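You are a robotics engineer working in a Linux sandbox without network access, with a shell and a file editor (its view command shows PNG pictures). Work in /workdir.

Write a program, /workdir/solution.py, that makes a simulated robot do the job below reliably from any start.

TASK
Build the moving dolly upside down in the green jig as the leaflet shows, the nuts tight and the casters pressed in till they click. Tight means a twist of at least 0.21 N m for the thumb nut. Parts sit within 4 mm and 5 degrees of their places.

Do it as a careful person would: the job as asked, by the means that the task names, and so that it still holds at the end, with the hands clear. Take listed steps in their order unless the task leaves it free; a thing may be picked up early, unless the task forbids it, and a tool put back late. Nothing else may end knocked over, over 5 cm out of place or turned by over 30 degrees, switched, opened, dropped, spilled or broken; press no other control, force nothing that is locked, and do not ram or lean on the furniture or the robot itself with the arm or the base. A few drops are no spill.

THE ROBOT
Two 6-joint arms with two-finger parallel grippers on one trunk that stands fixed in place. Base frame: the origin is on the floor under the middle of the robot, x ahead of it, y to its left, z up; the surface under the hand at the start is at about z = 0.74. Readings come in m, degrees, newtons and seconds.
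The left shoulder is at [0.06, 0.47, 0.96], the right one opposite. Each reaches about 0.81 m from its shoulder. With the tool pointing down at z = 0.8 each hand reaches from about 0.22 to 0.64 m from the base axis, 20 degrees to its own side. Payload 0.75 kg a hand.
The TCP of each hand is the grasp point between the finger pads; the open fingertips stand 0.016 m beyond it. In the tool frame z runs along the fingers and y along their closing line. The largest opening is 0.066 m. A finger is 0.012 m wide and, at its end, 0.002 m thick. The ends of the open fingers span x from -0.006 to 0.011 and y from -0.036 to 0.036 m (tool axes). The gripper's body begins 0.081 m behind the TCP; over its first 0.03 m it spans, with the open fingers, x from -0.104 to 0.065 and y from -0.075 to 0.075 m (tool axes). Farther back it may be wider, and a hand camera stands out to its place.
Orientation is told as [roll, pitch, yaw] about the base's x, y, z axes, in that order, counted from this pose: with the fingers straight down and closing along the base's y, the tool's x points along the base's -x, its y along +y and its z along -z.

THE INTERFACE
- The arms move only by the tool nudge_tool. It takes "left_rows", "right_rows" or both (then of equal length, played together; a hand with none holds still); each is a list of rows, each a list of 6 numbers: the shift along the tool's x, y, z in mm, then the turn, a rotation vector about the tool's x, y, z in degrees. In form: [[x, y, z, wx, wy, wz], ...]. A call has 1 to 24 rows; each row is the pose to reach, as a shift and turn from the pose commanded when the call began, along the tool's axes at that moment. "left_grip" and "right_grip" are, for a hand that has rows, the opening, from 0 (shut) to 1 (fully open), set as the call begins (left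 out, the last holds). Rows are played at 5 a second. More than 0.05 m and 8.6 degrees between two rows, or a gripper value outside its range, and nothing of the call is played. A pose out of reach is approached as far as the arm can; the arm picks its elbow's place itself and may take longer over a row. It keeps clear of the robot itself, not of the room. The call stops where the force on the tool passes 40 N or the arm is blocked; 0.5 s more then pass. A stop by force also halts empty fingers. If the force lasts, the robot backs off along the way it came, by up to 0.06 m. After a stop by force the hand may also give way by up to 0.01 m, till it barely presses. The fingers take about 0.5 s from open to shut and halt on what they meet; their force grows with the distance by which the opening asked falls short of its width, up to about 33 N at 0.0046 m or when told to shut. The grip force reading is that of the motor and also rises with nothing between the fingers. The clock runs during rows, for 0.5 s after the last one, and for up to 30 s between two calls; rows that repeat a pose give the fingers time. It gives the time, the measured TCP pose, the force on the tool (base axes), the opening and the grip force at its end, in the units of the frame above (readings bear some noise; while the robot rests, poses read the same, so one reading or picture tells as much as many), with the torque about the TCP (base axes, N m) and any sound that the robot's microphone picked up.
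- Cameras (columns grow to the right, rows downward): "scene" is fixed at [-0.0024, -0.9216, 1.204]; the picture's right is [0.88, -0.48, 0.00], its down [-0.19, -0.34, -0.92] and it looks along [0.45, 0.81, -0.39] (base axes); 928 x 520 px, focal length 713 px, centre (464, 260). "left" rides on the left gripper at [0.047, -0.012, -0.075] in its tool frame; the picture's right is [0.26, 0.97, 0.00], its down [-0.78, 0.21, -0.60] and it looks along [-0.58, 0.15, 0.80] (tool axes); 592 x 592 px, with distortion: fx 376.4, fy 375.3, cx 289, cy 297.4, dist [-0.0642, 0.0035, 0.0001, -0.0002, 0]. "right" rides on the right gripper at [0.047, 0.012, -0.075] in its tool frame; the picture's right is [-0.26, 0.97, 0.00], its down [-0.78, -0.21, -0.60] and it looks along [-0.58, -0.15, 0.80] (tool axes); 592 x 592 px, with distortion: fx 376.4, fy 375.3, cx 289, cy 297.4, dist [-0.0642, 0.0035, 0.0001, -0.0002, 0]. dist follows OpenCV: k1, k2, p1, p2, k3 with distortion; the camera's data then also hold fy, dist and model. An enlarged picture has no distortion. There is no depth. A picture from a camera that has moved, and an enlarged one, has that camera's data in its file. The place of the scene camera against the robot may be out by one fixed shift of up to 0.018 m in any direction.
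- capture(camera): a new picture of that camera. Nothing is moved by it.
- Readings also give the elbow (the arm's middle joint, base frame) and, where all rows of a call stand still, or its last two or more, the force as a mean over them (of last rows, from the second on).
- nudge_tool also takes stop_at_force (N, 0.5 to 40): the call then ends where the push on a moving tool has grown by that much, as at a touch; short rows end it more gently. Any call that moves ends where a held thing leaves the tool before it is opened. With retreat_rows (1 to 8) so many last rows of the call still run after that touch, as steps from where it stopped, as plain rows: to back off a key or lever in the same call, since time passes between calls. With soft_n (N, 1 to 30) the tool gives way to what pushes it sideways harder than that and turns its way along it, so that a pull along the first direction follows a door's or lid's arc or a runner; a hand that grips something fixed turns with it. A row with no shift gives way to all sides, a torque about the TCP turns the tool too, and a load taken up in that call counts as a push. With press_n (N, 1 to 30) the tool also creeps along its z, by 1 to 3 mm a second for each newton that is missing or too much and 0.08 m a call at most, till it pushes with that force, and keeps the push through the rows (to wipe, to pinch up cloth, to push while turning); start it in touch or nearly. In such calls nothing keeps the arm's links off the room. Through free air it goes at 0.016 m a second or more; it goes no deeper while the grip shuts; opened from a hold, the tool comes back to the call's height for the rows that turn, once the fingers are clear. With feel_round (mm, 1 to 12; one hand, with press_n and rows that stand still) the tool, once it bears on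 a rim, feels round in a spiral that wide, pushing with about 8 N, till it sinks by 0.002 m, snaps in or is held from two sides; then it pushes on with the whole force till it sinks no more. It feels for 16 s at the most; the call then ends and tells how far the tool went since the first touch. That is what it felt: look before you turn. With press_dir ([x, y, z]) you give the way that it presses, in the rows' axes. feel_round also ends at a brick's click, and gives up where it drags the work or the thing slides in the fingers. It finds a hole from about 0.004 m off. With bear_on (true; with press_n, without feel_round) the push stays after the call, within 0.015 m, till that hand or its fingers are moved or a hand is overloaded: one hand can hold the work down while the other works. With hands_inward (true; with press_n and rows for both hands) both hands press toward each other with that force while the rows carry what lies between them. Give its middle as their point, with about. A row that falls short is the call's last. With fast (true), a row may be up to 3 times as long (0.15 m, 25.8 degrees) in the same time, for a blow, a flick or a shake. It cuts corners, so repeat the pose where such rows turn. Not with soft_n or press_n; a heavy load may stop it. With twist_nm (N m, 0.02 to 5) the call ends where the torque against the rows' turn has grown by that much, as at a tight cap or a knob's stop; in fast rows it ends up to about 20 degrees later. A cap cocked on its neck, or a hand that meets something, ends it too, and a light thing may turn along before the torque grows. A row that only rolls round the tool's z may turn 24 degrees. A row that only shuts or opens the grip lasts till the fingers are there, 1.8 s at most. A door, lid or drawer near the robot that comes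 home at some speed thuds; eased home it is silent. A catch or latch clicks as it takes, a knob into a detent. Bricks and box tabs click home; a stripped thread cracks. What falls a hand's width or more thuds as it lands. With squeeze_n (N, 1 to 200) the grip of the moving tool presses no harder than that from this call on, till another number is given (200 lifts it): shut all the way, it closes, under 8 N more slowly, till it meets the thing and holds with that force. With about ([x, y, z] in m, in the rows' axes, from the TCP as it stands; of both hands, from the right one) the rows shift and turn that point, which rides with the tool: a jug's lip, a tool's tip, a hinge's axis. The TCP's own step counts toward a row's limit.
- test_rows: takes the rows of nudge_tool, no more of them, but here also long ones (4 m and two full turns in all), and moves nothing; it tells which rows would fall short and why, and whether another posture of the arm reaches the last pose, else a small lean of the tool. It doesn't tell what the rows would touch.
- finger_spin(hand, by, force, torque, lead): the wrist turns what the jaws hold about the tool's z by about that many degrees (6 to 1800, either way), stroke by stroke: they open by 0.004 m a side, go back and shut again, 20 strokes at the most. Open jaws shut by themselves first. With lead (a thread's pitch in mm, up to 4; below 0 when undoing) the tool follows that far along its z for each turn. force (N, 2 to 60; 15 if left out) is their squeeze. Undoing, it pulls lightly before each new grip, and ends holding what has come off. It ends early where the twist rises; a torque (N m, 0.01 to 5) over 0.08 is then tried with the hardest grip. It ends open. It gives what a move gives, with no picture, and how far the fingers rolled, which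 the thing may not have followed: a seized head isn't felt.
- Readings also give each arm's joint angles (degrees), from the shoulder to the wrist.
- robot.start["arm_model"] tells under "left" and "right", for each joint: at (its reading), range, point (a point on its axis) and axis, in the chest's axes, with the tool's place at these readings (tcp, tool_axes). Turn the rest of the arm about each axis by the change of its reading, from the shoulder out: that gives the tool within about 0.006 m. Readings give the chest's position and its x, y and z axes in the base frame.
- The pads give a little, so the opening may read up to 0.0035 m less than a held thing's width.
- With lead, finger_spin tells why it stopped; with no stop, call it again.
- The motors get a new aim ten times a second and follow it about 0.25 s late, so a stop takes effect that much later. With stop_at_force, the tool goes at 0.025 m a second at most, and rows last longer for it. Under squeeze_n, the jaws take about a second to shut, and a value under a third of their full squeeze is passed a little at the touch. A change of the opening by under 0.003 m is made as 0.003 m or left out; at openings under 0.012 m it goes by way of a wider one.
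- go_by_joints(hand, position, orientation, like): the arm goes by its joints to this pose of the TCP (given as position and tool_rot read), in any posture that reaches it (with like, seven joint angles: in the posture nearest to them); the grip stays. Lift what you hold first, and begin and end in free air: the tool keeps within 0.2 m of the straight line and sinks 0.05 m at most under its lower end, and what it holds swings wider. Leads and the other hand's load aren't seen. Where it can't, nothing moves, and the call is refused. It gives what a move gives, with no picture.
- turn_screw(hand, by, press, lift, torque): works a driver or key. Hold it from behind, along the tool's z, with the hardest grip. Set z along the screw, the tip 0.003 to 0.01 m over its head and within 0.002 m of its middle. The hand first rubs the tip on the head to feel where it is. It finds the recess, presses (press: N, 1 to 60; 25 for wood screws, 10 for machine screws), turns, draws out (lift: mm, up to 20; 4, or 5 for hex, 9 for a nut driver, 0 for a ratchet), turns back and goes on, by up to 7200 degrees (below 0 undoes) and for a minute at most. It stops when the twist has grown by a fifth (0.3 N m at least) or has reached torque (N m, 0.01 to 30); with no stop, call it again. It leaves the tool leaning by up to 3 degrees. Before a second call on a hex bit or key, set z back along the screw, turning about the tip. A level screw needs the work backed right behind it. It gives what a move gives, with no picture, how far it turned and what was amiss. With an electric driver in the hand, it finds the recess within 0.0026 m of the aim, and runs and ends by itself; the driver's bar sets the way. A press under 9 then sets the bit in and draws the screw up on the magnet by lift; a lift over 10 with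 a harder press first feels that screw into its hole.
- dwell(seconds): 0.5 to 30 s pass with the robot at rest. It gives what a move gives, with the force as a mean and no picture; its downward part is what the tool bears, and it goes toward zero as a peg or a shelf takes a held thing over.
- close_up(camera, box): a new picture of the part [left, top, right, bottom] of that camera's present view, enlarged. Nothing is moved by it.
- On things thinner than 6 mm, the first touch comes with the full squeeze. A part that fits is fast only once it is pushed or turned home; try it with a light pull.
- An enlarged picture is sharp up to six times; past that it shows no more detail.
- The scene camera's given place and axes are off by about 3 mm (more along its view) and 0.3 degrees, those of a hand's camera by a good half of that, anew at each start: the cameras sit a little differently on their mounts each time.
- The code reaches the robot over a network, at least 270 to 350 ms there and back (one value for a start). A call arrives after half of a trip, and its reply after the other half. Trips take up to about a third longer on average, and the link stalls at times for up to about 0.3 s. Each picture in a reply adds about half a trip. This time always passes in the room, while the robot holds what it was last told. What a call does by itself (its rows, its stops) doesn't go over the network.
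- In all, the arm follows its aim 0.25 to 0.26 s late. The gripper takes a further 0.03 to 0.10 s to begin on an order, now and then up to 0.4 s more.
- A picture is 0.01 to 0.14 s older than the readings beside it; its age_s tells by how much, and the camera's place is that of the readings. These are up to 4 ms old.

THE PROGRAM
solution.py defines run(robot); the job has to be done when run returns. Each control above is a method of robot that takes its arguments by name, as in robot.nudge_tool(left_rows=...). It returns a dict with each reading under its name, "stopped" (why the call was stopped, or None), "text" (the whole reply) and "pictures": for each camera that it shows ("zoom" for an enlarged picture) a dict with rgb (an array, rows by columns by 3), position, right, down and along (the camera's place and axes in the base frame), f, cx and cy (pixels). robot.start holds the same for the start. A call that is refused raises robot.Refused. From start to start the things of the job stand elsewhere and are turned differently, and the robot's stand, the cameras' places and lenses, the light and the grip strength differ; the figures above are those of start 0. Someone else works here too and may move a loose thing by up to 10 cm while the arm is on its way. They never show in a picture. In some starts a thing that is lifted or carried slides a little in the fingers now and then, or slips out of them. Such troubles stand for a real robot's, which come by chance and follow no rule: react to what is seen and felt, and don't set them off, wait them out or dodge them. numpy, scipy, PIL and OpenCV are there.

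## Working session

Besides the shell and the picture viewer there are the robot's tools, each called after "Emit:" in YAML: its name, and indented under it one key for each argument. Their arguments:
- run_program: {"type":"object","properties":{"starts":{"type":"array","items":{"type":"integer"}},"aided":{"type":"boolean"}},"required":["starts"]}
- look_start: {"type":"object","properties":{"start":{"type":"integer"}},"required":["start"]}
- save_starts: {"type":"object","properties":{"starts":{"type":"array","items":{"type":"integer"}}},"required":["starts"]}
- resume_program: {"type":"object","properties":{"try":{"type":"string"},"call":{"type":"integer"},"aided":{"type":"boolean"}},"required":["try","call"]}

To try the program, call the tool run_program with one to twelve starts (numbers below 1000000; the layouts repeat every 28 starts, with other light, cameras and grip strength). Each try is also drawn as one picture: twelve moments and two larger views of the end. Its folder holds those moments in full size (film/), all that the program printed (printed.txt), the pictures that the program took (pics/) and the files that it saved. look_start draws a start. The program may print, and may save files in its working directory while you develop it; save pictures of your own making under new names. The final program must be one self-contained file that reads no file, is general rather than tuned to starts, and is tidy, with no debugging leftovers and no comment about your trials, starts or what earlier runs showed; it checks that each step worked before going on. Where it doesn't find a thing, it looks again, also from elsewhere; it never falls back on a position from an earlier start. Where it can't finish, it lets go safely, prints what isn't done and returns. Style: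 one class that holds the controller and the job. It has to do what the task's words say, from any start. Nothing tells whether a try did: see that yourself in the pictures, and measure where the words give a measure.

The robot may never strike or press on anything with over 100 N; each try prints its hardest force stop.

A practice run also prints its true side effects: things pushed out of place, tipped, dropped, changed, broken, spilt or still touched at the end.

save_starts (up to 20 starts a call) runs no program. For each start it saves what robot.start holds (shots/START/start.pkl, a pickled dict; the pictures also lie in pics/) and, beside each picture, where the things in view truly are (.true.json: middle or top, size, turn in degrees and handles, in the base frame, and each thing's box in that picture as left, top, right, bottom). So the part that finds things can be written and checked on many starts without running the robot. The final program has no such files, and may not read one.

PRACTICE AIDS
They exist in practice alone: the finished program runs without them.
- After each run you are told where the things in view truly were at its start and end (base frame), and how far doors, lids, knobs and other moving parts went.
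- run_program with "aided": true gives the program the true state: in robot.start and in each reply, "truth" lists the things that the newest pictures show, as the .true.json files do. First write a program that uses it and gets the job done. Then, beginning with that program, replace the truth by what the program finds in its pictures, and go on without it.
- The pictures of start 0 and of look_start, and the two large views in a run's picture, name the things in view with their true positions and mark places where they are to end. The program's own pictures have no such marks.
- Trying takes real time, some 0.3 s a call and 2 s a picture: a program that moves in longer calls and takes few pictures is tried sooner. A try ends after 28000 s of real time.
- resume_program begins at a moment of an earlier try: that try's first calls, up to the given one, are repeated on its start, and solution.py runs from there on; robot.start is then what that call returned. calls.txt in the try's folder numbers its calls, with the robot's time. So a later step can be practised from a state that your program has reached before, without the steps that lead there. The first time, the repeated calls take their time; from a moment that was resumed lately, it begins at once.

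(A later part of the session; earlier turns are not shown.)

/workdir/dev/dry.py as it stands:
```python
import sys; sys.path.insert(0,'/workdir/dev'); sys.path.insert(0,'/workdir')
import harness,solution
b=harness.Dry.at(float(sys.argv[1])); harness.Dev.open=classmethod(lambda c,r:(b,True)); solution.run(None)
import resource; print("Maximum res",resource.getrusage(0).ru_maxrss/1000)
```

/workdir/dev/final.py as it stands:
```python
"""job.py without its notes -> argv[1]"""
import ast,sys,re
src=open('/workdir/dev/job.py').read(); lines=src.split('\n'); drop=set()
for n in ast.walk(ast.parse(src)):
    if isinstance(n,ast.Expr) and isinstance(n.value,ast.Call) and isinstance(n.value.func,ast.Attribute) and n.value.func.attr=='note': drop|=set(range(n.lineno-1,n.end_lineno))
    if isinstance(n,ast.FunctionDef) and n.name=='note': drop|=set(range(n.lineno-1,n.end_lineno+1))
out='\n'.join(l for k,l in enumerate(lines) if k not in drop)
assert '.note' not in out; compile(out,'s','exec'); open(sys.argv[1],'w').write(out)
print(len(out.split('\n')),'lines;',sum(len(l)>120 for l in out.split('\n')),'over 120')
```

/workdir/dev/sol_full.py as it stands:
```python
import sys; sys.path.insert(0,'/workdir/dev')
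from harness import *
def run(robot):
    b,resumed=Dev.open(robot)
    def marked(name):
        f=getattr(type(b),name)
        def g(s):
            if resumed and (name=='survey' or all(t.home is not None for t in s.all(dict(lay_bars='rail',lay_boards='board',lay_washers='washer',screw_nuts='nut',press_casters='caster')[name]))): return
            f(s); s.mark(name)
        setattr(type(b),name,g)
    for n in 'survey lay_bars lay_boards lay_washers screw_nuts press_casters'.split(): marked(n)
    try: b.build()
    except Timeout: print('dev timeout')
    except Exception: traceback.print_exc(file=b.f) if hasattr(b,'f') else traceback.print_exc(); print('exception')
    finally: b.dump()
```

```bash
cd /workdir; cat dev/mk.py | head -20; cp dev/sol_full.py solution.py; timeout 400 python3 dev/dry.py 131.4 2>&1 | tail -4; python3 dev/final.py /workdir/solution.py; cp solution.py dev/clean_046.py; rm -rf dev/src_046; cp -r dev/src dev/src_046; diff dev/clean_043.py solution.py; awk 'length>120' solution.py | wc -l; python3 -c "
import importlib.util as u
s=u.spec_from_file_location('s','/workdir/solution.py');m=u.module_from_spec(s);s.loader.exec_module(m);print(m.run)"
```

```text
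import glob
open('/workdir/dev/job.py','w').write('\n\n\n'.join(open(f).read().strip('\n') for f in sorted(glob.glob('/workdir/dev/src/[a-z]_*.py')))+'\n')
  1529 c45 DONE caster
  1554 c45 MARK press_casters
The dolly is built.
Maximum res 203.368
2361 lines; 0 over 120
271a272,273
> # The logarithms of a neutral colour less those of the table, at the same brightness.
> NEUTRAL = np.float32([-0.17, 0, 0.15])
435,436c437,438
< def table_colour(view):
<     """The usual colour of the bare table in a view, or None if it shows too little of it."""
---
> def table_colour(view, usual):
>     """The colour of the bare table in a view, which is much as usual; just that if it shows too little of it."""
440,441c442,444
<     red, green, blue = colours.T
<     colours = colours[(np.abs(red - green - 0.2) < 0.15) & (np.abs(red - blue - 0.3) < 0.25) & (green < 5.25)]
---
>     red, green, blue = (colours - usual).T
>     darker_than_wood = green < min(0.45, 5.25 - usual[1])
>     colours = colours[(np.abs(red - green - 0.03) < 0.15) & (np.abs(red - blue) < 0.25) & darker_than_wood]
443,444c446,447
<         return None
<     alike = (np.abs(colours[:, 1] - np.arange(4, 5.25, 0.03)[:, None]) < 0.09)
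---
>         return usual
>     alike = (np.abs(colours[:, 1] - np.arange(3.9, 5.25, 0.03)[:, None]) < 0.09)
449c452
<     """For each pixel, from -1 to 1, whether it has this colour."""
---
>     """For each pixel, from -1 to 1, whether it has this colour; what is burnt out counts as neutral."""
452,453c455,457
<         red, green, blue = (np.log(cv2.GaussianBlur(channel, (0, 0), 0.4) + 6) - float(level)
<                             for channel, level in zip(cv2.split(small), view.table))
---
>         logs = np.log(cv2.GaussianBlur(small, (0, 0), 0.4) + 6) - np.float32(view.table)
>         white = NEUTRAL + np.float32(np.log(261) - view.table - NEUTRAL).min()
>         light, (red, green, blue) = logs[..., 1], cv2.split(np.minimum(logs, white))
456c460
<         bright = (green - 0.27) / 0.1
---
>         bright = (light - 0.27) / 0.1
458,459c462
<         cast = float(view.table[1] - view.table[0])
<         values = {"green": np.minimum(green - red + cast - 0.06, green - blue + 0.15) / 0.06,
---
>         values = {"green": np.minimum(green - red - 0.24, green - blue + 0.15) / 0.06,
462,463c465,466
<                   "oak": np.minimum(np.minimum(green - 0.12, 0.64 - green) / 0.1, plain),
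<                   "tan": np.maximum(np.minimum((red - blue - 0.08) / 0.05, (green - 0.03) / 0.08), np.minimum(grey, 0)),
---
>                   "oak": np.minimum(np.minimum(light - 0.12, 0.64 - light) / 0.1, plain),
>                   "tan": np.maximum(np.minimum((red - blue - 0.08) / 0.05, (light - 0.03) / 0.08), np.minimum(grey, 0)),
466c469
<                   "dark": np.minimum(grey, (0.1 - green) / 0.1),
---
>                   "dark": np.minimum(grey, (0.1 - light) / 0.1),
807a811
>     """The pose of the leaflet; pale wood at its foot can pass for paper, so poses round about are tried too."""
813c817,824
<     return fit(form, frame, views, loose(8, 0.3, 0.3, 2), reaches=(20, 12, 7, 4), slack=1.5)
---
>     fits = []
>     for steps in ([[back, 0, 0, 0, 0, rad(yaw)] for back in (0, 20, 40) for yaw in range(-12, 13, 6)],
>                   [[0, aside, 0, 0, 0, 0] for aside in range(-75, 76, 25)]):
>         fits += [fit(form, start, views, loose(8, 0.3, 0.3, 2), reaches=(20, 12, 7, 4), slack=1.5)
>                  for start in moved(frame, np.array(steps, float))]
>         best = max(fits, key=lambda found: found.quality)
>         frame = levelled(best.frame)
>     return best
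1237c1248
<                               table=np.log([135, 115, 100]))
---
>                               tables=[np.log([135, 115, 100])])
1414,1415c1425,1426
<         colour = table_colour(view)
<         view.table = arm.table = arm.table if colour is None else colour
---
>         view.table = table_colour(view, np.median(arm.tables, 0))
>         arm.tables.append(view.table)
1489,1494c1500,1506
<         for x, y, distance, lean, roll in JIG_VIEWS:
<             along = [lean[0], arm.side * lean[1], -1]
<             views.append(self.view_of(arm, [x, y * arm.side, 0], distance, along, rad(roll) * arm.side))
<             self.sight_jig(arm, views[-1])
<         if len(arm.sightings) < 5:
<             raise Trouble(f"the {arm.name} camera does not find the jig")
---
>         while len(arm.sightings) < 5:
>             if len(views) > len(JIG_VIEWS):
>                 raise Trouble(f"the {arm.name} camera does not find the jig")
>             for x, y, distance, lean, roll in JIG_VIEWS:
>                 along = [lean[0], arm.side * lean[1], -1]
>                 views.append(self.view_of(arm, [x, y * arm.side, 0], distance, along, rad(roll) * arm.side))
>                 self.sight_jig(arm, views[-1])
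0
<function run at 0x7f61aa057b00>
```

Emit:
run_program:
  starts: [74,79,81,85,87,88,90,91,92,93,94,95]

```text
start 74: the program ran to its end; ended at 1914 s after 832 calls; force stops 0; side effects: none; picture: runs/048_start74/film.png
truly, at the start (base frame, m): middle slat middle [0.621, -0.078, 0.759], turned 0.0 degrees; carpeted rail middle [0.396, -0.299, 0.767], turned -100.0 degrees; long board middle [0.471, 0.145, 0.749], turned 0.0 degrees; carpeted rail middle [0.47, 0.312, 0.767], turned -79.0 degrees; long board middle [0.45, 0.212, 0.749], turned 0.0 degrees; washer middle [0.36, -0.493, 0.757], turned -90.0 degrees; washer middle [0.42, -0.493, 0.757], turned -90.0 degrees; washer middle [0.48, -0.493, 0.757], turned -90.0 degrees; washer middle [0.523, -0.489, 0.753], turned -86.0 degrees; thumb nut middle [0.603, -0.283, 0.747], turned -27.0 degrees; caster middle [0.304, -0.471, 0.755], turned -113.0 degrees; thumb nut middle [0.589, -0.337, 0.747], turned -144.0 degrees; caster middle [0.288, -0.401, 0.755], turned 177.0 degrees; thumb nut middle [0.6, -0.225, 0.747], turned 141.0 degrees; caster middle [0.693, -0.341, 0.755], turned 71.0 degrees; thumb nut middle [0.606, -0.454, 0.747], turned 92.0 degrees
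truly, at the end (base frame, m): middle slat middle [0.445, -0.078, 0.771], turned 90.0 degrees; carpeted rail middle [0.446, -0.177, 0.779], turned -90.0 degrees; long board middle [0.523, -0.077, 0.783], turned -89.0 degrees; carpeted rail middle [0.444, 0.022, 0.779], turned -90.0 degrees; long board middle [0.367, -0.078, 0.783], turned -90.0 degrees; washer middle [0.367, 0.022, 0.793], turned 179.0 degrees; washer middle [0.368, -0.178, 0.793], turned 0.0 degrees; washer middle [0.522, 0.022, 0.793], turned 170.0 degrees; thumb nut middle [0.366, 0.023, 0.801], turned 29.0 degrees; caster middle [0.368, -0.223, 0.808], turned -90.0 degrees; thumb nut middle [0.524, -0.177, 0.801], turned -153.0 degrees; caster middle [0.366, 0.061, 0.808], turned -90.0 degrees; thumb nut middle [0.522, 0.022, 0.801], turned 66.0 degrees; caster middle [0.521, 0.061, 0.808], turned -89.0 degrees; thumb nut middle [0.368, -0.177, 0.801], turned 100.0 degrees; caster middle [0.525, -0.223, 0.808], turned -90.0 degrees
The dolly is built.

start 79: the program ran to its end; ended at 2015 s after 903 calls; force stops 0; side effects: none; picture: runs/048_start79/film.png
truly, at the start (base frame, m): middle slat middle [0.655, -0.106, 0.759], turned -2.0 degrees; carpeted rail middle [0.459, -0.313, 0.767], turned -90.0 degrees; long board middle [0.469, 0.14, 0.749], turned 7.0 degrees; carpeted rail middle [0.42, 0.348, 0.767], turned -89.0 degrees; long board middle [0.478, 0.231, 0.749], turned -2.0 degrees; washer middle [0.36, -0.493, 0.757], turned -90.0 degrees; washer middle [0.42, -0.493, 0.757], turned -90.0 degrees; washer middle [0.48, -0.493, 0.757], turned -90.0 degrees; washer middle [0.54, -0.493, 0.757], turned -90.0 degrees; thumb nut middle [0.563, -0.456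, 0.747], turned 32.0 degrees; caster middle [0.544, -0.265, 0.759], turned 15.0 degrees; thumb nut middle [0.582, -0.544, 0.747], turned -167.0 degrees; caster middle [0.312, -0.292, 0.755], turned 6.0 degrees; thumb nut middle [0.285, -0.47, 0.747], turned 153.0 degrees; caster middle [0.648, -0.337, 0.755], turned -125.0 degrees; thumb nut middle [0.613, -0.251, 0.747], turned 173.0 degrees
truly, at the end (base frame, m): middle slat middle [0.445, -0.077, 0.771], turned 90.0 degrees; carpeted rail middle [0.446, -0.178, 0.78], turned -91.0 degrees; long board middle [0.523, -0.077, 0.783], turned -89.0 degrees; carpeted rail middle [0.445, 0.023, 0.779], turned 90.0 degrees; long board middle [0.367, -0.077, 0.783], turned -90.0 degrees; washer middle [0.366, 0.023, 0.793], turned 121.0 degrees; washer middle [0.367, -0.177, 0.793], turned 2.0 degrees; washer middle [0.523, -0.178, 0.793], turned -13.0 degrees; washer middle [0.523, 0.022, 0.793], turned -118.0 degrees; thumb nut middle [0.524, -0.178, 0.801], turned 33.0 degrees; caster middle [0.552, -0.255, 0.759], turned 10.0 degrees; thumb nut middle [0.368, -0.177, 0.801], turned 174.0 degrees; caster middle [0.522, 0.061, 0.808], turned -90.0 degrees; thumb nut middle [0.367, 0.023, 0.801], turned 70.0 degrees; caster middle [0.367, 0.061, 0.808], turned -90.0 degrees; thumb nut middle [0.523, 0.023, 0.801], turned 168.0 degrees
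Setback with a board: the board is not where it was.
Setback with a caster: the caster does not go in.
Setback with a caster: the fingers missed the caster.
Setback with a caster: no arm can take the caster where it has to go.
Setback with a caster: no arm can take the caster where it has to go.
Setback with a caster: no arm can take the caster where it has to go.
Setback with a caster: no arm can take the caster where it has to go.
Setback with a caster: no arm can take the caster where it has to go.
Setback with a caster: no arm can take the caster where it has to go.
Setback with a caster: no arm can take the caster where it has to go.
Setback with a caster: no arm can take the caster where it has to go.
Setback with a caster: no arm can take the caster where it has to go.
Setback with a caster: no arm can take the caster where it has to go.
Stopped: no arm can take the caster where it has to go. Not done: the casters.

start 81: the program ran to its end; ended at 2249 s after 984 calls; force stops 0; side effects: none; picture: runs/048_start81/film.png
truly, at the start (base frame, m): middle slat middle [0.621, -0.085, 0.759], turned -6.0 degrees; carpeted rail middle [0.441, -0.32, 0.767], turned -92.0 degrees; long board middle [0.473, 0.149, 0.749], turned 2.0 degrees; carpeted rail middle [0.439, 0.321, 0.767], turned 78.0 degrees; long board middle [0.449, 0.221, 0.749], turned 0.0 degrees; washer middle [0.36, -0.493, 0.757], turned -90.0 degrees; washer middle [0.436, -0.494, 0.753], turned -97.0 degrees; washer middle [0.48, -0.493, 0.757], turned -90.0 degrees; washer middle [0.54, -0.493, 0.757], turned -90.0 degrees; thumb nut middle [0.654, -0.482, 0.747], turned 113.0 degrees; caster middle [0.28, -0.533, 0.755], turned 31.0 degrees; thumb nut middle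 [0.594, -0.469, 0.747], turned -90.0 degrees; caster middle [0.33, -0.274, 0.755], turned 90.0 degrees; thumb nut middle [0.59, -0.325, 0.747], turned 69.0 degrees; caster middle [0.394, -0.452, 0.755], turned 67.0 degrees; thumb nut middle [0.731, -0.337, 0.747], turned 72.0 degrees
truly, at the end (base frame, m): middle slat middle [0.445, -0.077, 0.771], turned -90.0 degrees; carpeted rail middle [0.446, -0.178, 0.779], turned -91.0 degrees; long board middle [0.523, -0.078, 0.783], turned -89.0 degrees; carpeted rail middle [0.445, 0.022, 0.779], turned -91.0 degrees; long board middle [0.367, -0.076, 0.783], turned 90.0 degrees; washer middle [0.367, 0.023, 0.793], turned 87.0 degrees; washer middle [0.368, -0.176, 0.793], turned -16.0 degrees; washer middle [0.523, -0.178, 0.793], turned -91.0 degrees; washer middle [0.523, 0.022, 0.793], turned -92.0 degrees; thumb nut middle [0.368, -0.177, 0.801], turned 174.0 degrees; caster middle [0.525, -0.224, 0.808], turned -91.0 degrees; thumb nut middle [0.524, -0.179, 0.801], turned -71.0 degrees; caster middle [0.367, -0.222, 0.808], turned -90.0 degrees; thumb nut middle [0.523, 0.021, 0.801], turned 162.0 degrees; caster middle [0.368, 0.062, 0.808], turned -90.0 degrees; thumb nut middle [0.367, 0.023, 0.801], turned 108.0 degrees
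truly, parts that move: second dolly wheel turns from 0 (shut) to 360 (open) degrees: -7.3 at the start, -9 to -7.1 on the way, -9 at the end; third dolly wheel turns from 0 (shut) to 360 (open) degrees: -3.8 at the start, -3.8 to -3.8 on the way, -3.8 at the end; first dolly wheel turns from 0 (shut) to 360 (open) degrees: -0.1 at the start, -0.1 to -0.1 on the way, -0.1 at the end; fourth dolly wheel turns from 0 (shut) to 360 (open) degrees: 0.4 at the start, -0.9 to 0.7 on the way, -0.6 at the end
Setback with a rail: the right arm was stopped: stopped in row 5 (right hand): the held thing left the tool; the commanded pose is now the measured one.
Setback with a caster: the caster was hemmed in.
Setback with a slat: the right arm was stopped: stopped in row 5 (right hand): the held thing left the tool; the commanded pose is now the measured one.
Setback with a caster: the caster is not where it was.
The dolly is built.

start 85: the program ran to its end; ended at 1917 s after 843 calls; force stops 0; side effects: none; picture: runs/048_start85/film.png
truly, at the start (base frame, m): middle slat middle [0.625, -0.126, 0.759], turned -3.0 degrees; carpeted rail middle [0.379, -0.32, 0.767], turned -90.0 degrees; long board middle [0.495, 0.145, 0.749], turned 1.0 degrees; carpeted rail middle [0.514, 0.36, 0.767], turned 51.0 degrees; long board middle [0.473, 0.223, 0.749], turned 2.0 degrees; washer middle [0.36, -0.493, 0.757], turned -90.0 degrees; washer middle [0.42, -0.493, 0.757], turned -90.0 degrees; washer middle [0.48, -0.493, 0.757], turned -90.0 degrees; washer middle [0.524, -0.495, 0.753], turned -90.0 degrees; thumb nut middle [0.63, -0.283, 0.747], turned -17.0 degrees; caster middle [0.545, -0.293, 0.755], turned -92.0 degrees; thumb nut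 middle [0.429, -0.443, 0.747], turned 120.0 degrees; caster middle [0.284, -0.465, 0.755], turned -34.0 degrees; thumb nut middle [0.62, -0.494, 0.747], turned 113.0 degrees; caster middle [0.622, -0.389, 0.755], turned -4.0 degrees; thumb nut middle [0.533, -0.454, 0.747], turned 163.0 degrees
truly, at the end (base frame, m): middle slat middle [0.445, -0.078, 0.771], turned -90.0 degrees; carpeted rail middle [0.446, -0.178, 0.779], turned -90.0 degrees; long board middle [0.523, -0.078, 0.783], turned -89.0 degrees; carpeted rail middle [0.444, 0.022, 0.779], turned 90.0 degrees; long board middle [0.367, -0.078, 0.783], turned -89.0 degrees; washer middle [0.366, 0.022, 0.793], turned 106.0 degrees; washer middle [0.368, -0.177, 0.793], turned -74.0 degrees; washer middle [0.522, 0.021, 0.793], turned 66.0 degrees; washer middle [0.524, -0.179, 0.793], turned 3.0 degrees; thumb nut middle [0.522, 0.022, 0.801], turned -83.0 degrees; caster middle [0.521, 0.061, 0.808], turned -90.0 degrees; thumb nut middle [0.366, 0.022, 0.801], turned 108.0 degrees; caster middle [0.369, -0.224, 0.808], turned -90.0 degrees; thumb nut middle [0.368, -0.178, 0.801], turned 98.0 degrees; caster middle [0.366, 0.06, 0.808], turned -90.0 degrees; thumb nut middle [0.524, -0.178, 0.801], turned 176.0 degrees
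The dolly is built.

start 87: the program ran to its end; ended at 1979 s after 872 calls; force stops 0; side effects: none; picture: runs/048_start87/film.png
truly, at the start (base frame, m): middle slat middle [0.621, -0.078, 0.759], turned 0.0 degrees; carpeted rail middle [0.405, -0.306, 0.767], turned -90.0 degrees; long board middle [0.464, 0.135, 0.749], turned -7.0 degrees; carpeted rail middle [0.525, 0.321, 0.767], turned -81.0 degrees; long board middle [0.46, 0.225, 0.749], turned 0.0 degrees; washer middle [0.36, -0.493, 0.757], turned -90.0 degrees; washer middle [0.42, -0.492, 0.757], turned -88.0 degrees; washer middle [0.497, -0.496, 0.753], turned -91.0 degrees; washer middle [0.54, -0.493, 0.757], turned -90.0 degrees; thumb nut middle [0.711, -0.48, 0.747], turned -73.0 degrees; caster middle [0.281, -0.39, 0.755], turned 147.0 degrees; thumb nut middle [0.615, -0.287, 0.747], turned 118.0 degrees; caster middle [0.286, -0.475, 0.755], turned -119.0 degrees; thumb nut middle [0.594, -0.346, 0.747], turned -89.0 degrees; caster middle [0.698, -0.367, 0.755], turned 39.0 degrees; thumb nut middle [0.637, -0.464, 0.747], turned 82.0 degrees
truly, at the end (base frame, m): middle slat middle [0.446, -0.077, 0.771], turned -89.0 degrees; carpeted rail middle [0.446, -0.177, 0.779], turned -90.0 degrees; long board middle [0.524, -0.077, 0.783], turned -89.0 degrees; carpeted rail middle [0.446, 0.023, 0.779], turned 89.0 degrees; long board middle [0.368, -0.078, 0.783], turned 90.0 degrees; washer middle [0.368, 0.023, 0.793], turned -134.0 degrees; washer middle [0.368, -0.176, 0.793], turned -33.0 degrees; washer middle [0.525, -0.178, 0.793], turned -69.0 degrees; washer middle [0.523, 0.022, 0.793], turned -72.0 degrees; thumb nut middle [0.368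, -0.177, 0.801], turned -2.0 degrees; caster middle [0.368, 0.061, 0.808], turned -90.0 degrees; thumb nut middle [0.524, 0.022, 0.801], turned 59.0 degrees; caster middle [0.369, -0.223, 0.808], turned -89.0 degrees; thumb nut middle [0.368, 0.023, 0.801], turned -36.0 degrees; caster middle [0.525, -0.223, 0.808], turned -90.0 degrees; thumb nut middle [0.524, -0.178, 0.801], turned 106.0 degrees
Setback with a washer: the washer does not go in.
The dolly is built.

start 88: the program ran to its end; ended at 1884 s after 858 calls; force stops 0; side effects: none; picture: runs/048_start88/film.png
truly, at the start (base frame, m): middle slat middle [0.616, -0.121, 0.759], turned 3.0 degrees; carpeted rail middle [0.405, -0.309, 0.767], turned 91.0 degrees; long board middle [0.469, 0.149, 0.749], turned 0.0 degrees; carpeted rail middle [0.484, 0.315, 0.767], turned -89.0 degrees; long board middle [0.489, 0.22, 0.749], turned 179.0 degrees; washer middle [0.36, -0.493, 0.757], turned -90.0 degrees; washer middle [0.42, -0.493, 0.757], turned -90.0 degrees; washer middle [0.48, -0.493, 0.757], turned -90.0 degrees; washer middle [0.54, -0.493, 0.757], turned -90.0 degrees; thumb nut middle [0.619, -0.452, 0.747], turned 24.0 degrees; caster middle [0.288, -0.18, 0.755], turned -130.0 degrees; thumb nut middle [0.636, -0.294, 0.747], turned 115.0 degrees; caster middle [0.285, -0.544, 0.753], turned 177.0 degrees; thumb nut middle [0.284, -0.46, 0.747], turned 101.0 degrees; caster middle [0.41, -0.44, 0.755], turned 52.0 degrees; thumb nut middle [0.658, -0.388, 0.747], turned 179.0 degrees
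truly, at the end (base frame, m): middle slat middle [0.445, -0.077, 0.771], turned -90.0 degrees; carpeted rail middle [0.445, -0.177, 0.779], turned 90.0 degrees; long board middle [0.522, -0.077, 0.783], turned -90.0 degrees; carpeted rail middle [0.445, 0.023, 0.779], turned 89.0 degrees; long board middle [0.367, -0.076, 0.783], turned 90.0 degrees; washer middle [0.366, 0.023, 0.793], turned 121.0 degrees; washer middle [0.367, -0.177, 0.793], turned -56.0 degrees; washer middle [0.522, 0.022, 0.793], turned -91.0 degrees; thumb nut middle [0.367, -0.177, 0.801], turned 32.0 degrees; caster middle [0.521, 0.061, 0.808], turned -90.0 degrees; thumb nut middle [0.523, 0.022, 0.801], turned 132.0 degrees; caster middle [0.368, -0.222, 0.808], turned -90.0 degrees; thumb nut middle [0.367, 0.023, 0.801], turned -113.0 degrees; caster middle [0.366, 0.062, 0.808], turned -90.0 degrees; thumb nut middle [0.523, -0.178, 0.801], turned 176.0 degrees; caster middle [0.523, -0.223, 0.808], turned -90.0 degrees
The dolly is built.

start 90: the program ran to its end; ended at 2055 s after 921 calls; force stops 0; side effects: none; picture: runs/048_start90/film.png
truly, at the start (base frame, m): middle slat middle [0.622, -0.071, 0.759], turned 5.0 degrees; carpeted rail middle [0.401, -0.314, 0.767], turned -90.0 degrees; long board middle [0.438, 0.137, 0.749], turned -5.0 degrees; carpeted rail middle [0.456, 0.333, 0.767], turned -75.0 degrees; long board middle [0.475, 0.228, 0.749], turned -3.0 degrees; washer middle [0.36, -0.493, 0.757], turned -90.0 degrees; washer middle [0.42, -0.493, 0.757], turned -90.0 degrees; washer middle [0.48, -0.493, 0.757], turned -90.0 degrees; washer middle [0.524, -0.497, 0.753], turned -85.0 degrees; thumb nut middle [0.732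, -0.37, 0.747], turned 28.0 degrees; caster middle [0.363, -0.225, 0.771], turned 78.0 degrees; thumb nut middle [0.605, -0.226, 0.747], turned 179.0 degrees; caster middle [0.637, -0.488, 0.755], turned 75.0 degrees; thumb nut middle [0.419, -0.444, 0.747], turned 129.0 degrees; caster middle [0.516, -0.44, 0.755], turned -98.0 degrees; thumb nut middle [0.62, -0.306, 0.747], turned -50.0 degrees
truly, at the end (base frame, m): middle slat middle [0.445, -0.077, 0.771], turned 90.0 degrees; carpeted rail middle [0.445, -0.177, 0.779], turned -90.0 degrees; long board middle [0.522, -0.077, 0.783], turned -89.0 degrees; carpeted rail middle [0.444, 0.022, 0.779], turned 90.0 degrees; long board middle [0.366, -0.078, 0.783], turned -90.0 degrees; washer middle [0.366, 0.022, 0.793], turned -149.0 degrees; washer middle [0.522, 0.022, 0.793], turned -116.0 degrees; washer middle [0.523, -0.177, 0.793], turned -32.0 degrees; thumb nut middle [0.523, -0.177, 0.801], turned -22.0 degrees; caster middle [0.521, 0.061, 0.808], turned -89.0 degrees; thumb nut middle [0.522, 0.022, 0.801], turned 97.0 degrees; caster middle [0.367, -0.224, 0.808], turned -90.0 degrees; caster middle [0.523, -0.223, 0.808], turned -90.0 degrees; thumb nut middle [0.366, 0.022, 0.801], turned -5.0 degrees; caster middle [0.365, 0.06, 0.808], turned -90.0 degrees; candle middle [0.335, 0.477, 0.777], turned -90.0 degrees
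Setback with a caster: the caster cannot be brought to its place in this grip.
The dolly is built.

start 91: the program ran to its end; ended at 563 s after 266 calls; force stops 0; side effects: dolly caster2 is still touched; picture: runs/048_start91/film.png
truly, at the start (base frame, m): middle slat middle [0.596, -0.033, 0.759], turned 2.0 degrees; carpeted rail middle [0.375, -0.302, 0.767], turned -83.0 degrees; long board middle [0.433, 0.144, 0.749], turned 3.0 degrees; carpeted rail middle [0.5, 0.34, 0.767], turned 87.0 degrees; long board middle [0.551, 0.252, 0.749], turned 2.0 degrees; washer middle [0.376, -0.497, 0.753], turned -97.0 degrees; washer middle [0.42, -0.493, 0.757], turned -90.0 degrees; washer middle [0.48, -0.493, 0.757], turned -90.0 degrees; washer middle [0.54, -0.493, 0.757], turned -90.0 degrees; thumb nut middle [0.561, -0.454, 0.747], turned -36.0 degrees; caster middle [0.306, -0.507, 0.756], turned 158.0 degrees; thumb nut middle [0.455, -0.46, 0.747], turned 100.0 degrees; caster middle [0.554, -0.262, 0.755], turned 69.0 degrees; thumb nut middle [0.57, -0.529, 0.747], turned 174.0 degrees; caster middle [0.351, -0.45, 0.76], turned -141.0 degrees; thumb nut middle [0.559, -0.33, 0.747], turned 60.0 degrees
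truly, at the end (base frame, m): middle slat middle [0.445, -0.077, 0.771], turned -90.0 degrees; carpeted rail middle [0.446, -0.177, 0.779], turned -90.0 degrees; long board middle [0.523, -0.076, 0.783], turned -90.0 degrees; carpeted rail middle [0.445, 0.023, 0.779], turned -90.0 degrees; long board middle [0.368, -0.078, 0.783], turned -90.0 degrees; washer middle [0.376, -0.497, 0.753], turned -97.0 degrees; washer middle [0.42, -0.493, 0.757], turned -90.0 degrees; washer middle [0.48, -0.493, 0.757], turned -90.0 degrees; washer middle [0.54, -0.493, 0.757], turned -90.0 degrees; thumb nut middle [0.561, -0.454, 0.747], turned -36.0 degrees; caster middle [0.306, -0.507, 0.756], turned 158.0 degrees; thumb nut middle [0.455, -0.46, 0.747], turned 100.0 degrees; caster middle [0.554, -0.262, 0.755], turned 69.0 degrees; thumb nut middle [0.57, -0.529, 0.747], turned 174.0 degrees; caster middle [0.258, -0.503, 1.026], turned -99.0 degrees; thumb nut middle [0.559, -0.33, 0.747], turned 60.0 degrees
Setback with a caster: the right arm has no clear way.
Setback with a caster: nudge_tool was refused: row 10 steps farther than a row can; nothing moved.
Setback with a caster: nudge_tool was refused: row 10 steps farther than a row can; nothing moved.
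Setback with a caster: nudge_tool was refused: row 10 steps farther than a row can; nothing moved.
Setback with a caster: nudge_tool was refused: row 10 steps farther than a row can; nothing moved.
Stopped: nudge_tool was refused: row 10 steps farther than a row can; nothing moved. Not done: the washers; the nuts; the casters.
While clearing the hands: nudge_tool was refused: row 10 steps farther than a row can; nothing moved.
While clearing the hands: nudge_tool was refused: row 10 steps farther than a row can; nothing moved.

start 92: the program ran to its end; ended at 1836 s after 833 calls; force stops 0; side effects: none; picture: runs/048_start92/film.png
truly, at the start (base frame, m): middle slat middle [0.624, -0.057, 0.759], turned 4.0 degrees; carpeted rail middle [0.405, -0.306, 0.767], turned -90.0 degrees; long board middle [0.482, 0.142, 0.749], turned -3.0 degrees; carpeted rail middle [0.392, 0.322, 0.767], turned -88.0 degrees; long board middle [0.48, 0.233, 0.749], turned 5.0 degrees; washer middle [0.36, -0.493, 0.757], turned -90.0 degrees; washer middle [0.42, -0.493, 0.757], turned -90.0 degrees; washer middle [0.464, -0.492, 0.753], turned -85.0 degrees; washer middle [0.523, -0.494, 0.753], turned -93.0 degrees; thumb nut middle [0.714, -0.327, 0.747], turned 53.0 degrees; caster middle [0.287, -0.143, 0.755], turned -43.0 degrees; thumb nut middle [0.61, -0.275, 0.747], turned 38.0 degrees; caster middle [0.475, -0.215, 0.771], turned 98.0 degrees; thumb nut middle [0.609, -0.453, 0.747], turned 157.0 degrees; caster middle [0.702, -0.502, 0.755], turned 38.0 degrees; thumb nut middle [0.447, -0.445, 0.747], turned -102.0 degrees
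truly, at the end (base frame, m): middle slat middle [0.445, -0.077, 0.771], turned 90.0 degrees; carpeted rail middle [0.446, -0.177, 0.779], turned -90.0 degrees; long board middle [0.523, -0.077, 0.783], turned -89.0 degrees; carpeted rail middle [0.444, 0.023, 0.779], turned 90.0 degrees; long board middle [0.366, -0.077, 0.783], turned 90.0 degrees; washer middle [0.367, 0.024, 0.793], turned 105.0 degrees; washer middle [0.368, -0.176, 0.793], turned -75.0 degrees; washer middle [0.524, -0.177, 0.793], turned -113.0 degrees; washer middle [0.522, 0.023, 0.793], turned 115.0 degrees; thumb nut middle [0.524, -0.178, 0.801], turned 32.0 degrees; caster middle [0.521, 0.061, 0.808], turned -90.0 degrees; thumb nut middle [0.522, 0.022, 0.801], turned -40.0 degrees; caster middle [0.365, 0.062, 0.808], turned -90.0 degrees; thumb nut middle [0.368, -0.177, 0.801], turned 141.0 degrees; caster middle [0.368, -0.222, 0.808], turned -91.0 degrees; thumb nut middle [0.366, 0.023, 0.801], turned 177.0 degrees
The dolly is built.

start 93: the program ran to its end; ended at 1962 s after 871 calls; force stops 0; side effects: none; picture: runs/048_start93/film.png
truly, at the start (base frame, m): middle slat middle [0.627, -0.081, 0.759], turned 3.0 degrees; carpeted rail middle [0.404, -0.305, 0.767], turned -90.0 degrees; long board middle [0.476, 0.13, 0.749], turned -1.0 degrees; carpeted rail middle [0.548, 0.332, 0.767], turned -86.0 degrees; long board middle [0.523, 0.241, 0.749], turned 4.0 degrees; washer middle [0.377, -0.489, 0.753], turned -95.0 degrees; washer middle [0.42, -0.492, 0.757], turned -90.0 degrees; washer middle [0.48, -0.492, 0.757], turned -90.0 degrees; washer middle [0.54, -0.492, 0.757], turned -90.0 degrees; thumb nut middle [0.607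, -0.439, 0.747], turned -56.0 degrees; caster middle [0.288, -0.19, 0.755], turned -19.0 degrees; thumb nut middle [0.672, -0.375, 0.747], turned -3.0 degrees; caster middle [0.28, -0.452, 0.755], turned -97.0 degrees; thumb nut middle [0.674, -0.444, 0.747], turned 75.0 degrees; caster middle [0.594, -0.286, 0.755], turned -109.0 degrees; thumb nut middle [0.653, -0.512, 0.747], turned -46.0 degrees
truly, at the end (base frame, m): middle slat middle [0.445, -0.077, 0.771], turned 90.0 degrees; carpeted rail middle [0.446, -0.177, 0.779], turned -91.0 degrees; long board middle [0.523, -0.078, 0.783], turned -89.0 degrees; carpeted rail middle [0.445, 0.023, 0.779], turned 89.0 degrees; long board middle [0.368, -0.077, 0.783], turned -90.0 degrees; washer middle [0.367, 0.023, 0.793], turned -80.0 degrees; washer middle [0.368, -0.176, 0.793], turned 10.0 degrees; washer middle [0.524, -0.178, 0.793], turned -14.0 degrees; washer middle [0.523, 0.022, 0.793], turned -90.0 degrees; thumb nut middle [0.367, 0.023, 0.801], turned 34.0 degrees; caster middle [0.522, 0.06, 0.808], turned -90.0 degrees; thumb nut middle [0.523, 0.022, 0.801], turned -9.0 degrees; caster middle [0.525, -0.224, 0.808], turned -90.0 degrees; thumb nut middle [0.524, -0.178, 0.801], turned 70.0 degrees; caster middle [0.367, 0.062, 0.808], turned -90.0 degrees; thumb nut middle [0.368, -0.177, 0.801], turned -44.0 degrees
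The dolly is built.

start 94: the program ran to its end; ended at 1985 s after 864 calls; force stops 0; side effects: none; picture: runs/048_start94/film.png
truly, at the start (base frame, m): middle slat middle [0.61, -0.028, 0.759], turned -2.0 degrees; carpeted rail middle [0.378, -0.335, 0.767], turned 89.0 degrees; long board middle [0.493, 0.133, 0.749], turned 1.0 degrees; carpeted rail middle [0.434, 0.318, 0.767], turned 95.0 degrees; long board middle [0.505, 0.227, 0.749], turned -176.0 degrees; washer middle [0.36, -0.493, 0.757], turned -90.0 degrees; washer middle [0.42, -0.493, 0.757], turned -90.0 degrees; washer middle [0.496, -0.491, 0.753], turned -95.0 degrees; washer middle [0.54, -0.492, 0.76], turned -41.0 degrees; thumb nut middle [0.732, -0.398, 0.747], turned -110.0 degrees; caster middle [0.561, -0.298, 0.755], turned 120.0 degrees; thumb nut middle [0.331, -0.269, 0.747], turned 61.0 degrees; caster middle [0.462, -0.258, 0.755], turned 28.0 degrees; thumb nut middle [0.657, -0.375, 0.747], turned 142.0 degrees; caster middle [0.676, -0.49, 0.755], turned 117.0 degrees; thumb nut middle [0.266, -0.17, 0.747], turned -174.0 degrees
truly, at the end (base frame, m): middle slat middle [0.444, -0.077, 0.771], turned 90.0 degrees; carpeted rail middle [0.445, -0.177, 0.779], turned 90.0 degrees; long board middle [0.522, -0.077, 0.783], turned -90.0 degrees; carpeted rail middle [0.445, 0.023, 0.779], turned -90.0 degrees; long board middle [0.366, -0.077, 0.783], turned 90.0 degrees; washer middle [0.367, 0.024, 0.793], turned 120.0 degrees; washer middle [0.366, -0.177, 0.793], turned -90.0 degrees; washer middle [0.522, 0.023, 0.793], turned -64.0 degrees; washer middle [0.523, -0.178, 0.793], turned 14.0 degrees; thumb nut middle [0.367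, -0.177, 0.801], turned -46.0 degrees; caster middle [0.366, 0.061, 0.808], turned -90.0 degrees; thumb nut middle [0.367, 0.023, 0.801], turned 137.0 degrees; caster middle [0.521, 0.061, 0.808], turned -89.0 degrees; thumb nut middle [0.523, -0.177, 0.801], turned 143.0 degrees; caster middle [0.366, -0.223, 0.808], turned -90.0 degrees; thumb nut middle [0.523, 0.022, 0.801], turned 170.0 degrees
Setback with a washer: the washer is not where it was.
Setback with a caster: the right arm was stopped: stopped in row 12 (right hand): the held thing left the tool; the commanded pose is now the measured one.
The dolly is built.

start 95: the program ran to its end; ended at 1934 s after 864 calls; force stops 0; side effects: none; picture: runs/048_start95/film.png
truly, at the start (base frame, m): middle slat middle [0.612, -0.16, 0.759], turned -1.0 degrees; carpeted rail middle [0.444, -0.314, 0.767], turned -92.0 degrees; long board middle [0.476, 0.144, 0.749], turned 4.0 degrees; carpeted rail middle [0.454, 0.323, 0.767], turned 94.0 degrees; long board middle [0.474, 0.242, 0.749], turned 0.0 degrees; washer middle [0.36, -0.493, 0.757], turned -90.0 degrees; washer middle [0.42, -0.493, 0.757], turned -90.0 degrees; washer middle [0.48, -0.493, 0.757], turned -90.0 degrees; washer middle [0.541, -0.493, 0.757], turned -82.0 degrees; thumb nut middle [0.618, -0.472, 0.747], turned 153.0 degrees; caster middle [0.269, -0.352, 0.755], turned -52.0 degrees; thumb nut middle [0.651, -0.391, 0.747], turned 51.0 degrees; caster middle [0.304, -0.503, 0.755], turned 161.0 degrees; thumb nut middle [0.405, -0.456, 0.747], turned 147.0 degrees; caster middle [0.516, -0.484, 0.765], turned -101.0 degrees; thumb nut middle [0.749, -0.405, 0.747], turned -6.0 degrees
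truly, at the end (base frame, m): middle slat middle [0.445, -0.077, 0.771], turned -90.0 degrees; carpeted rail middle [0.446, -0.177, 0.779], turned -90.0 degrees; long board middle [0.523, -0.077, 0.783], turned -89.0 degrees; carpeted rail middle [0.445, 0.022, 0.779], turned -90.0 degrees; long board middle [0.367, -0.077, 0.783], turned -90.0 degrees; washer middle [0.368, 0.023, 0.793], turned -149.0 degrees; washer middle [0.524, -0.177, 0.793], turned -90.0 degrees; washer middle [0.523, 0.022, 0.793], turned -112.0 degrees; washer middle [0.367, -0.177, 0.793], turned -80.0 degrees; thumb nut middle [0.524, -0.178, 0.801], turned 142.0 degrees; caster middle [0.366, 0.062, 0.808], turned -90.0 degrees; thumb nut middle [0.523, 0.022, 0.801], turned -12.0 degrees; caster middle [0.368, -0.222, 0.808], turned -91.0 degrees; thumb nut middle [0.367, 0.023, 0.801], turned 145.0 degrees; caster middle [0.524, -0.223, 0.808], turned -91.0 degrees; thumb nut middle [0.368, -0.177, 0.801], turned 68.0 degrees
The dolly is built.
```

View /workdir/runs/048_start91/film.png

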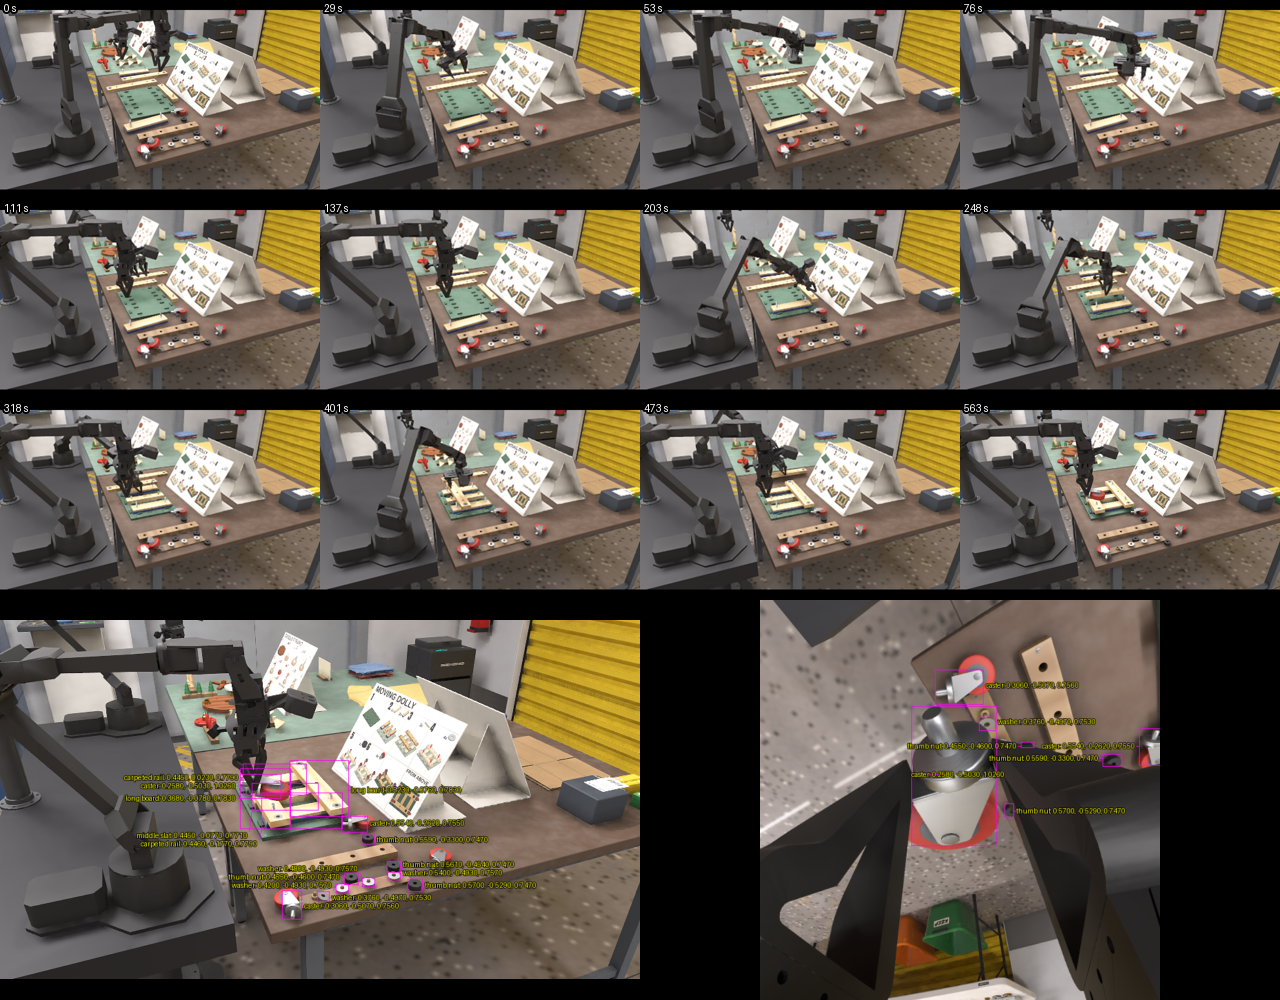

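Emit:
save_starts:
  starts: [91]

```text
shots/91: start.pkl, pics/000_scene.true.json, pics/000_right.true.json, pics/000_left.true.json
```

```bash
cd /workdir; export OMP_NUM_THREADS=1 OPENBLAS_NUM_THREADS=1; (python3 dev/rp.py 048_start79 > /tmp/r79.txt 2>&1 &); tail -32 runs/048_start91/calls.txt | tr '\n' ';'; ls runs/048_start91/pics/*.png | sed 's/.*\///; s/.png//' | sort -n | tail -14 | tr '\n' ' '; sed -n 1,62p dev/src/d_arm.py
```

```text
229 487.4 s capture;230 489.6 s nudge_tool;231 491.2 s nudge_tool;232 493.2 s nudge_tool;233 493.5 s capture;234 496.4 s nudge_tool;235 496.7 s capture;236 499.0 s nudge_tool;237 501.0 s nudge_tool;238 501.3 s capture;239 504.1 s nudge_tool;240 504.4 s capture;241 507.5 s nudge_tool;242 507.8 s capture;243 511.8 s nudge_tool;244 514.9 s nudge_tool;245 515.2 s capture;246 518.0 s nudge_tool;247 518.3 s capture;248 527.9 s nudge_tool;249 533.5 s nudge_tool;250 534.7 s nudge_tool;251 535.0 s capture;252 537.2 s nudge_tool;253 539.0 s nudge_tool;254 540.6 s nudge_tool;255 542.0 s nudge_tool;256 544.2 s nudge_tool;257 544.5 s capture;258 554.6 s nudge_tool;259 560.2 s nudge_tool;260 562.8 s nudge_tool;248_right 250_right 254_left 261_left 265_left 269_left 271_left 275_left 277_left 279_left 282_right 284_right 289_right 295_right # ---------------------------------------------------------------- arms

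UPPER_ARM, FOREARM, HAND = np.hypot(60, 300), 300.0, 199.7
CRANK = np.arctan2(60, 300)
TOOL_AXES = np.array([[0.0, 0, 1], [0, 1, 0], [-1, 0, 0]])
LOWEST = rad([-120, -80, 14, -130, 14, -166])
HIGHEST = rad([120, 68.5, 160, 130, 119, 166])
FRICTION = rad([0.27, 0.75, 0.48, 0.12, 0.1, 0.33])
WIDE = 66
STIFFNESS = 1000 * np.array([170, 170, 170, 22, 22, 22])


def forward(joints, longer=(0, 0)):
    """The tool's pose from the shoulder."""
    q = np.moveaxis(joints, -1, 0)
    out = (UPPER_ARM + longer[0]) * np.sin(q[1] + CRANK) + (FOREARM + longer[1]) * np.sin(q[1] + q[2])
    up = (UPPER_ARM + longer[0]) * np.cos(q[1] + CRANK) + (FOREARM + longer[1]) * np.cos(q[1] + q[2])
    axes = about(Z, q[0]) @ about(Y, q[1] + q[2] - np.pi / 2) @ about(X, q[3]) @ about(Y, q[4])
    axes = axes @ about(X, q[5]) @ TOOL_AXES
    return pose(np.stack([out * np.cos(q[0]), out * np.sin(q[0]), up], -1) + HAND * axes[..., 2], axes)


def backward(frame, longer=(0, 0)):
    """The joints for a pose from the shoulder, with the elbow up and the wrist bent forward."""
    wrist = frame[..., :3, 3] - HAND * frame[..., :3, 2]
    upper, fore = UPPER_ARM + longer[0], FOREARM + longer[1]
    span = np.clip(norm(wrist, axis=-1), 20, upper + fore - 0.01)
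    bearing = np.arctan2(wrist[..., 1], wrist[..., 0])
    slant = np.arctan2(norm(wrist[..., :2], axis=-1), wrist[..., 2])
    shoulder = slant - np.arccos((upper ** 2 + span ** 2 - fore ** 2) / (2 * upper * span)) - CRANK
    forearm = slant + np.arccos((fore ** 2 + span ** 2 - upper ** 2) / (2 * fore * span))
    rest = about(Y, np.pi / 2 - forearm) @ about(Z, -bearing) @ frame[..., :3, :3] @ TOOL_AXES.T
    return np.stack([bearing, shoulder, forearm - shoulder, np.arctan2(rest[..., 1, 0], -rest[..., 2, 0]),
                     np.arccos(np.clip(rest[..., 0, 0], -1, 1)),
                     np.arctan2(rest[..., 0, 1], rest[..., 0, 2])], -1)


def levers(joints):
    """How strongly the arm's weight pulls on each joint, from -1 to 1."""
    q = np.moveaxis(joints, -1, 0)
    level, slope = np.sin(q[1] + q[2]), -np.cos(q[1] + q[2])
    roll = -level * np.sin(q[3]) * np.sin(q[4])
    pitch = level * np.cos(q[3]) * np.cos(q[4]) - slope * np.sin(q[4])
    return np.stack([0 * level, (np.sin(q[1] + CRANK) + level) / 2, level, roll, pitch, 0 * level], -1)


def sag(joints):
    return levers(joints) * rad([0, 1.3, 0.6, 0.55, 0.45, 0])


def strain(joints):
    """A cost for postures near the ends of the arm's reach; infinite beyond them."""
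    margin = np.minimum(joints - LOWEST, HIGHEST - joints)
    cost = (np.maximum(0, 1 - margin / rad([10, 5, 42, 30, 12, 15])) ** 2 * [1, 1, 12, 2, 2, 1]).sum(-1)
    return np.where((margin > 0).all(-1), cost, np.inf)


# An arm's errors: place and turn of its shoulder, joint offsets, bending under its own weight,
# link lengths, and place and turn of its camera.
ERROR_SPREAD = np.r_[200, 200, 40, rad([0.4, 0.4, 20]), rad([0.01, 1, 1, 3, 3, 3]),
                     rad([0.01, 0.5, 0.5, 0.3, 0.3, 0.01]), 1, 1, 0.6, 0.6, 0.6, rad([0.2, 0.2, 0.2])]
```

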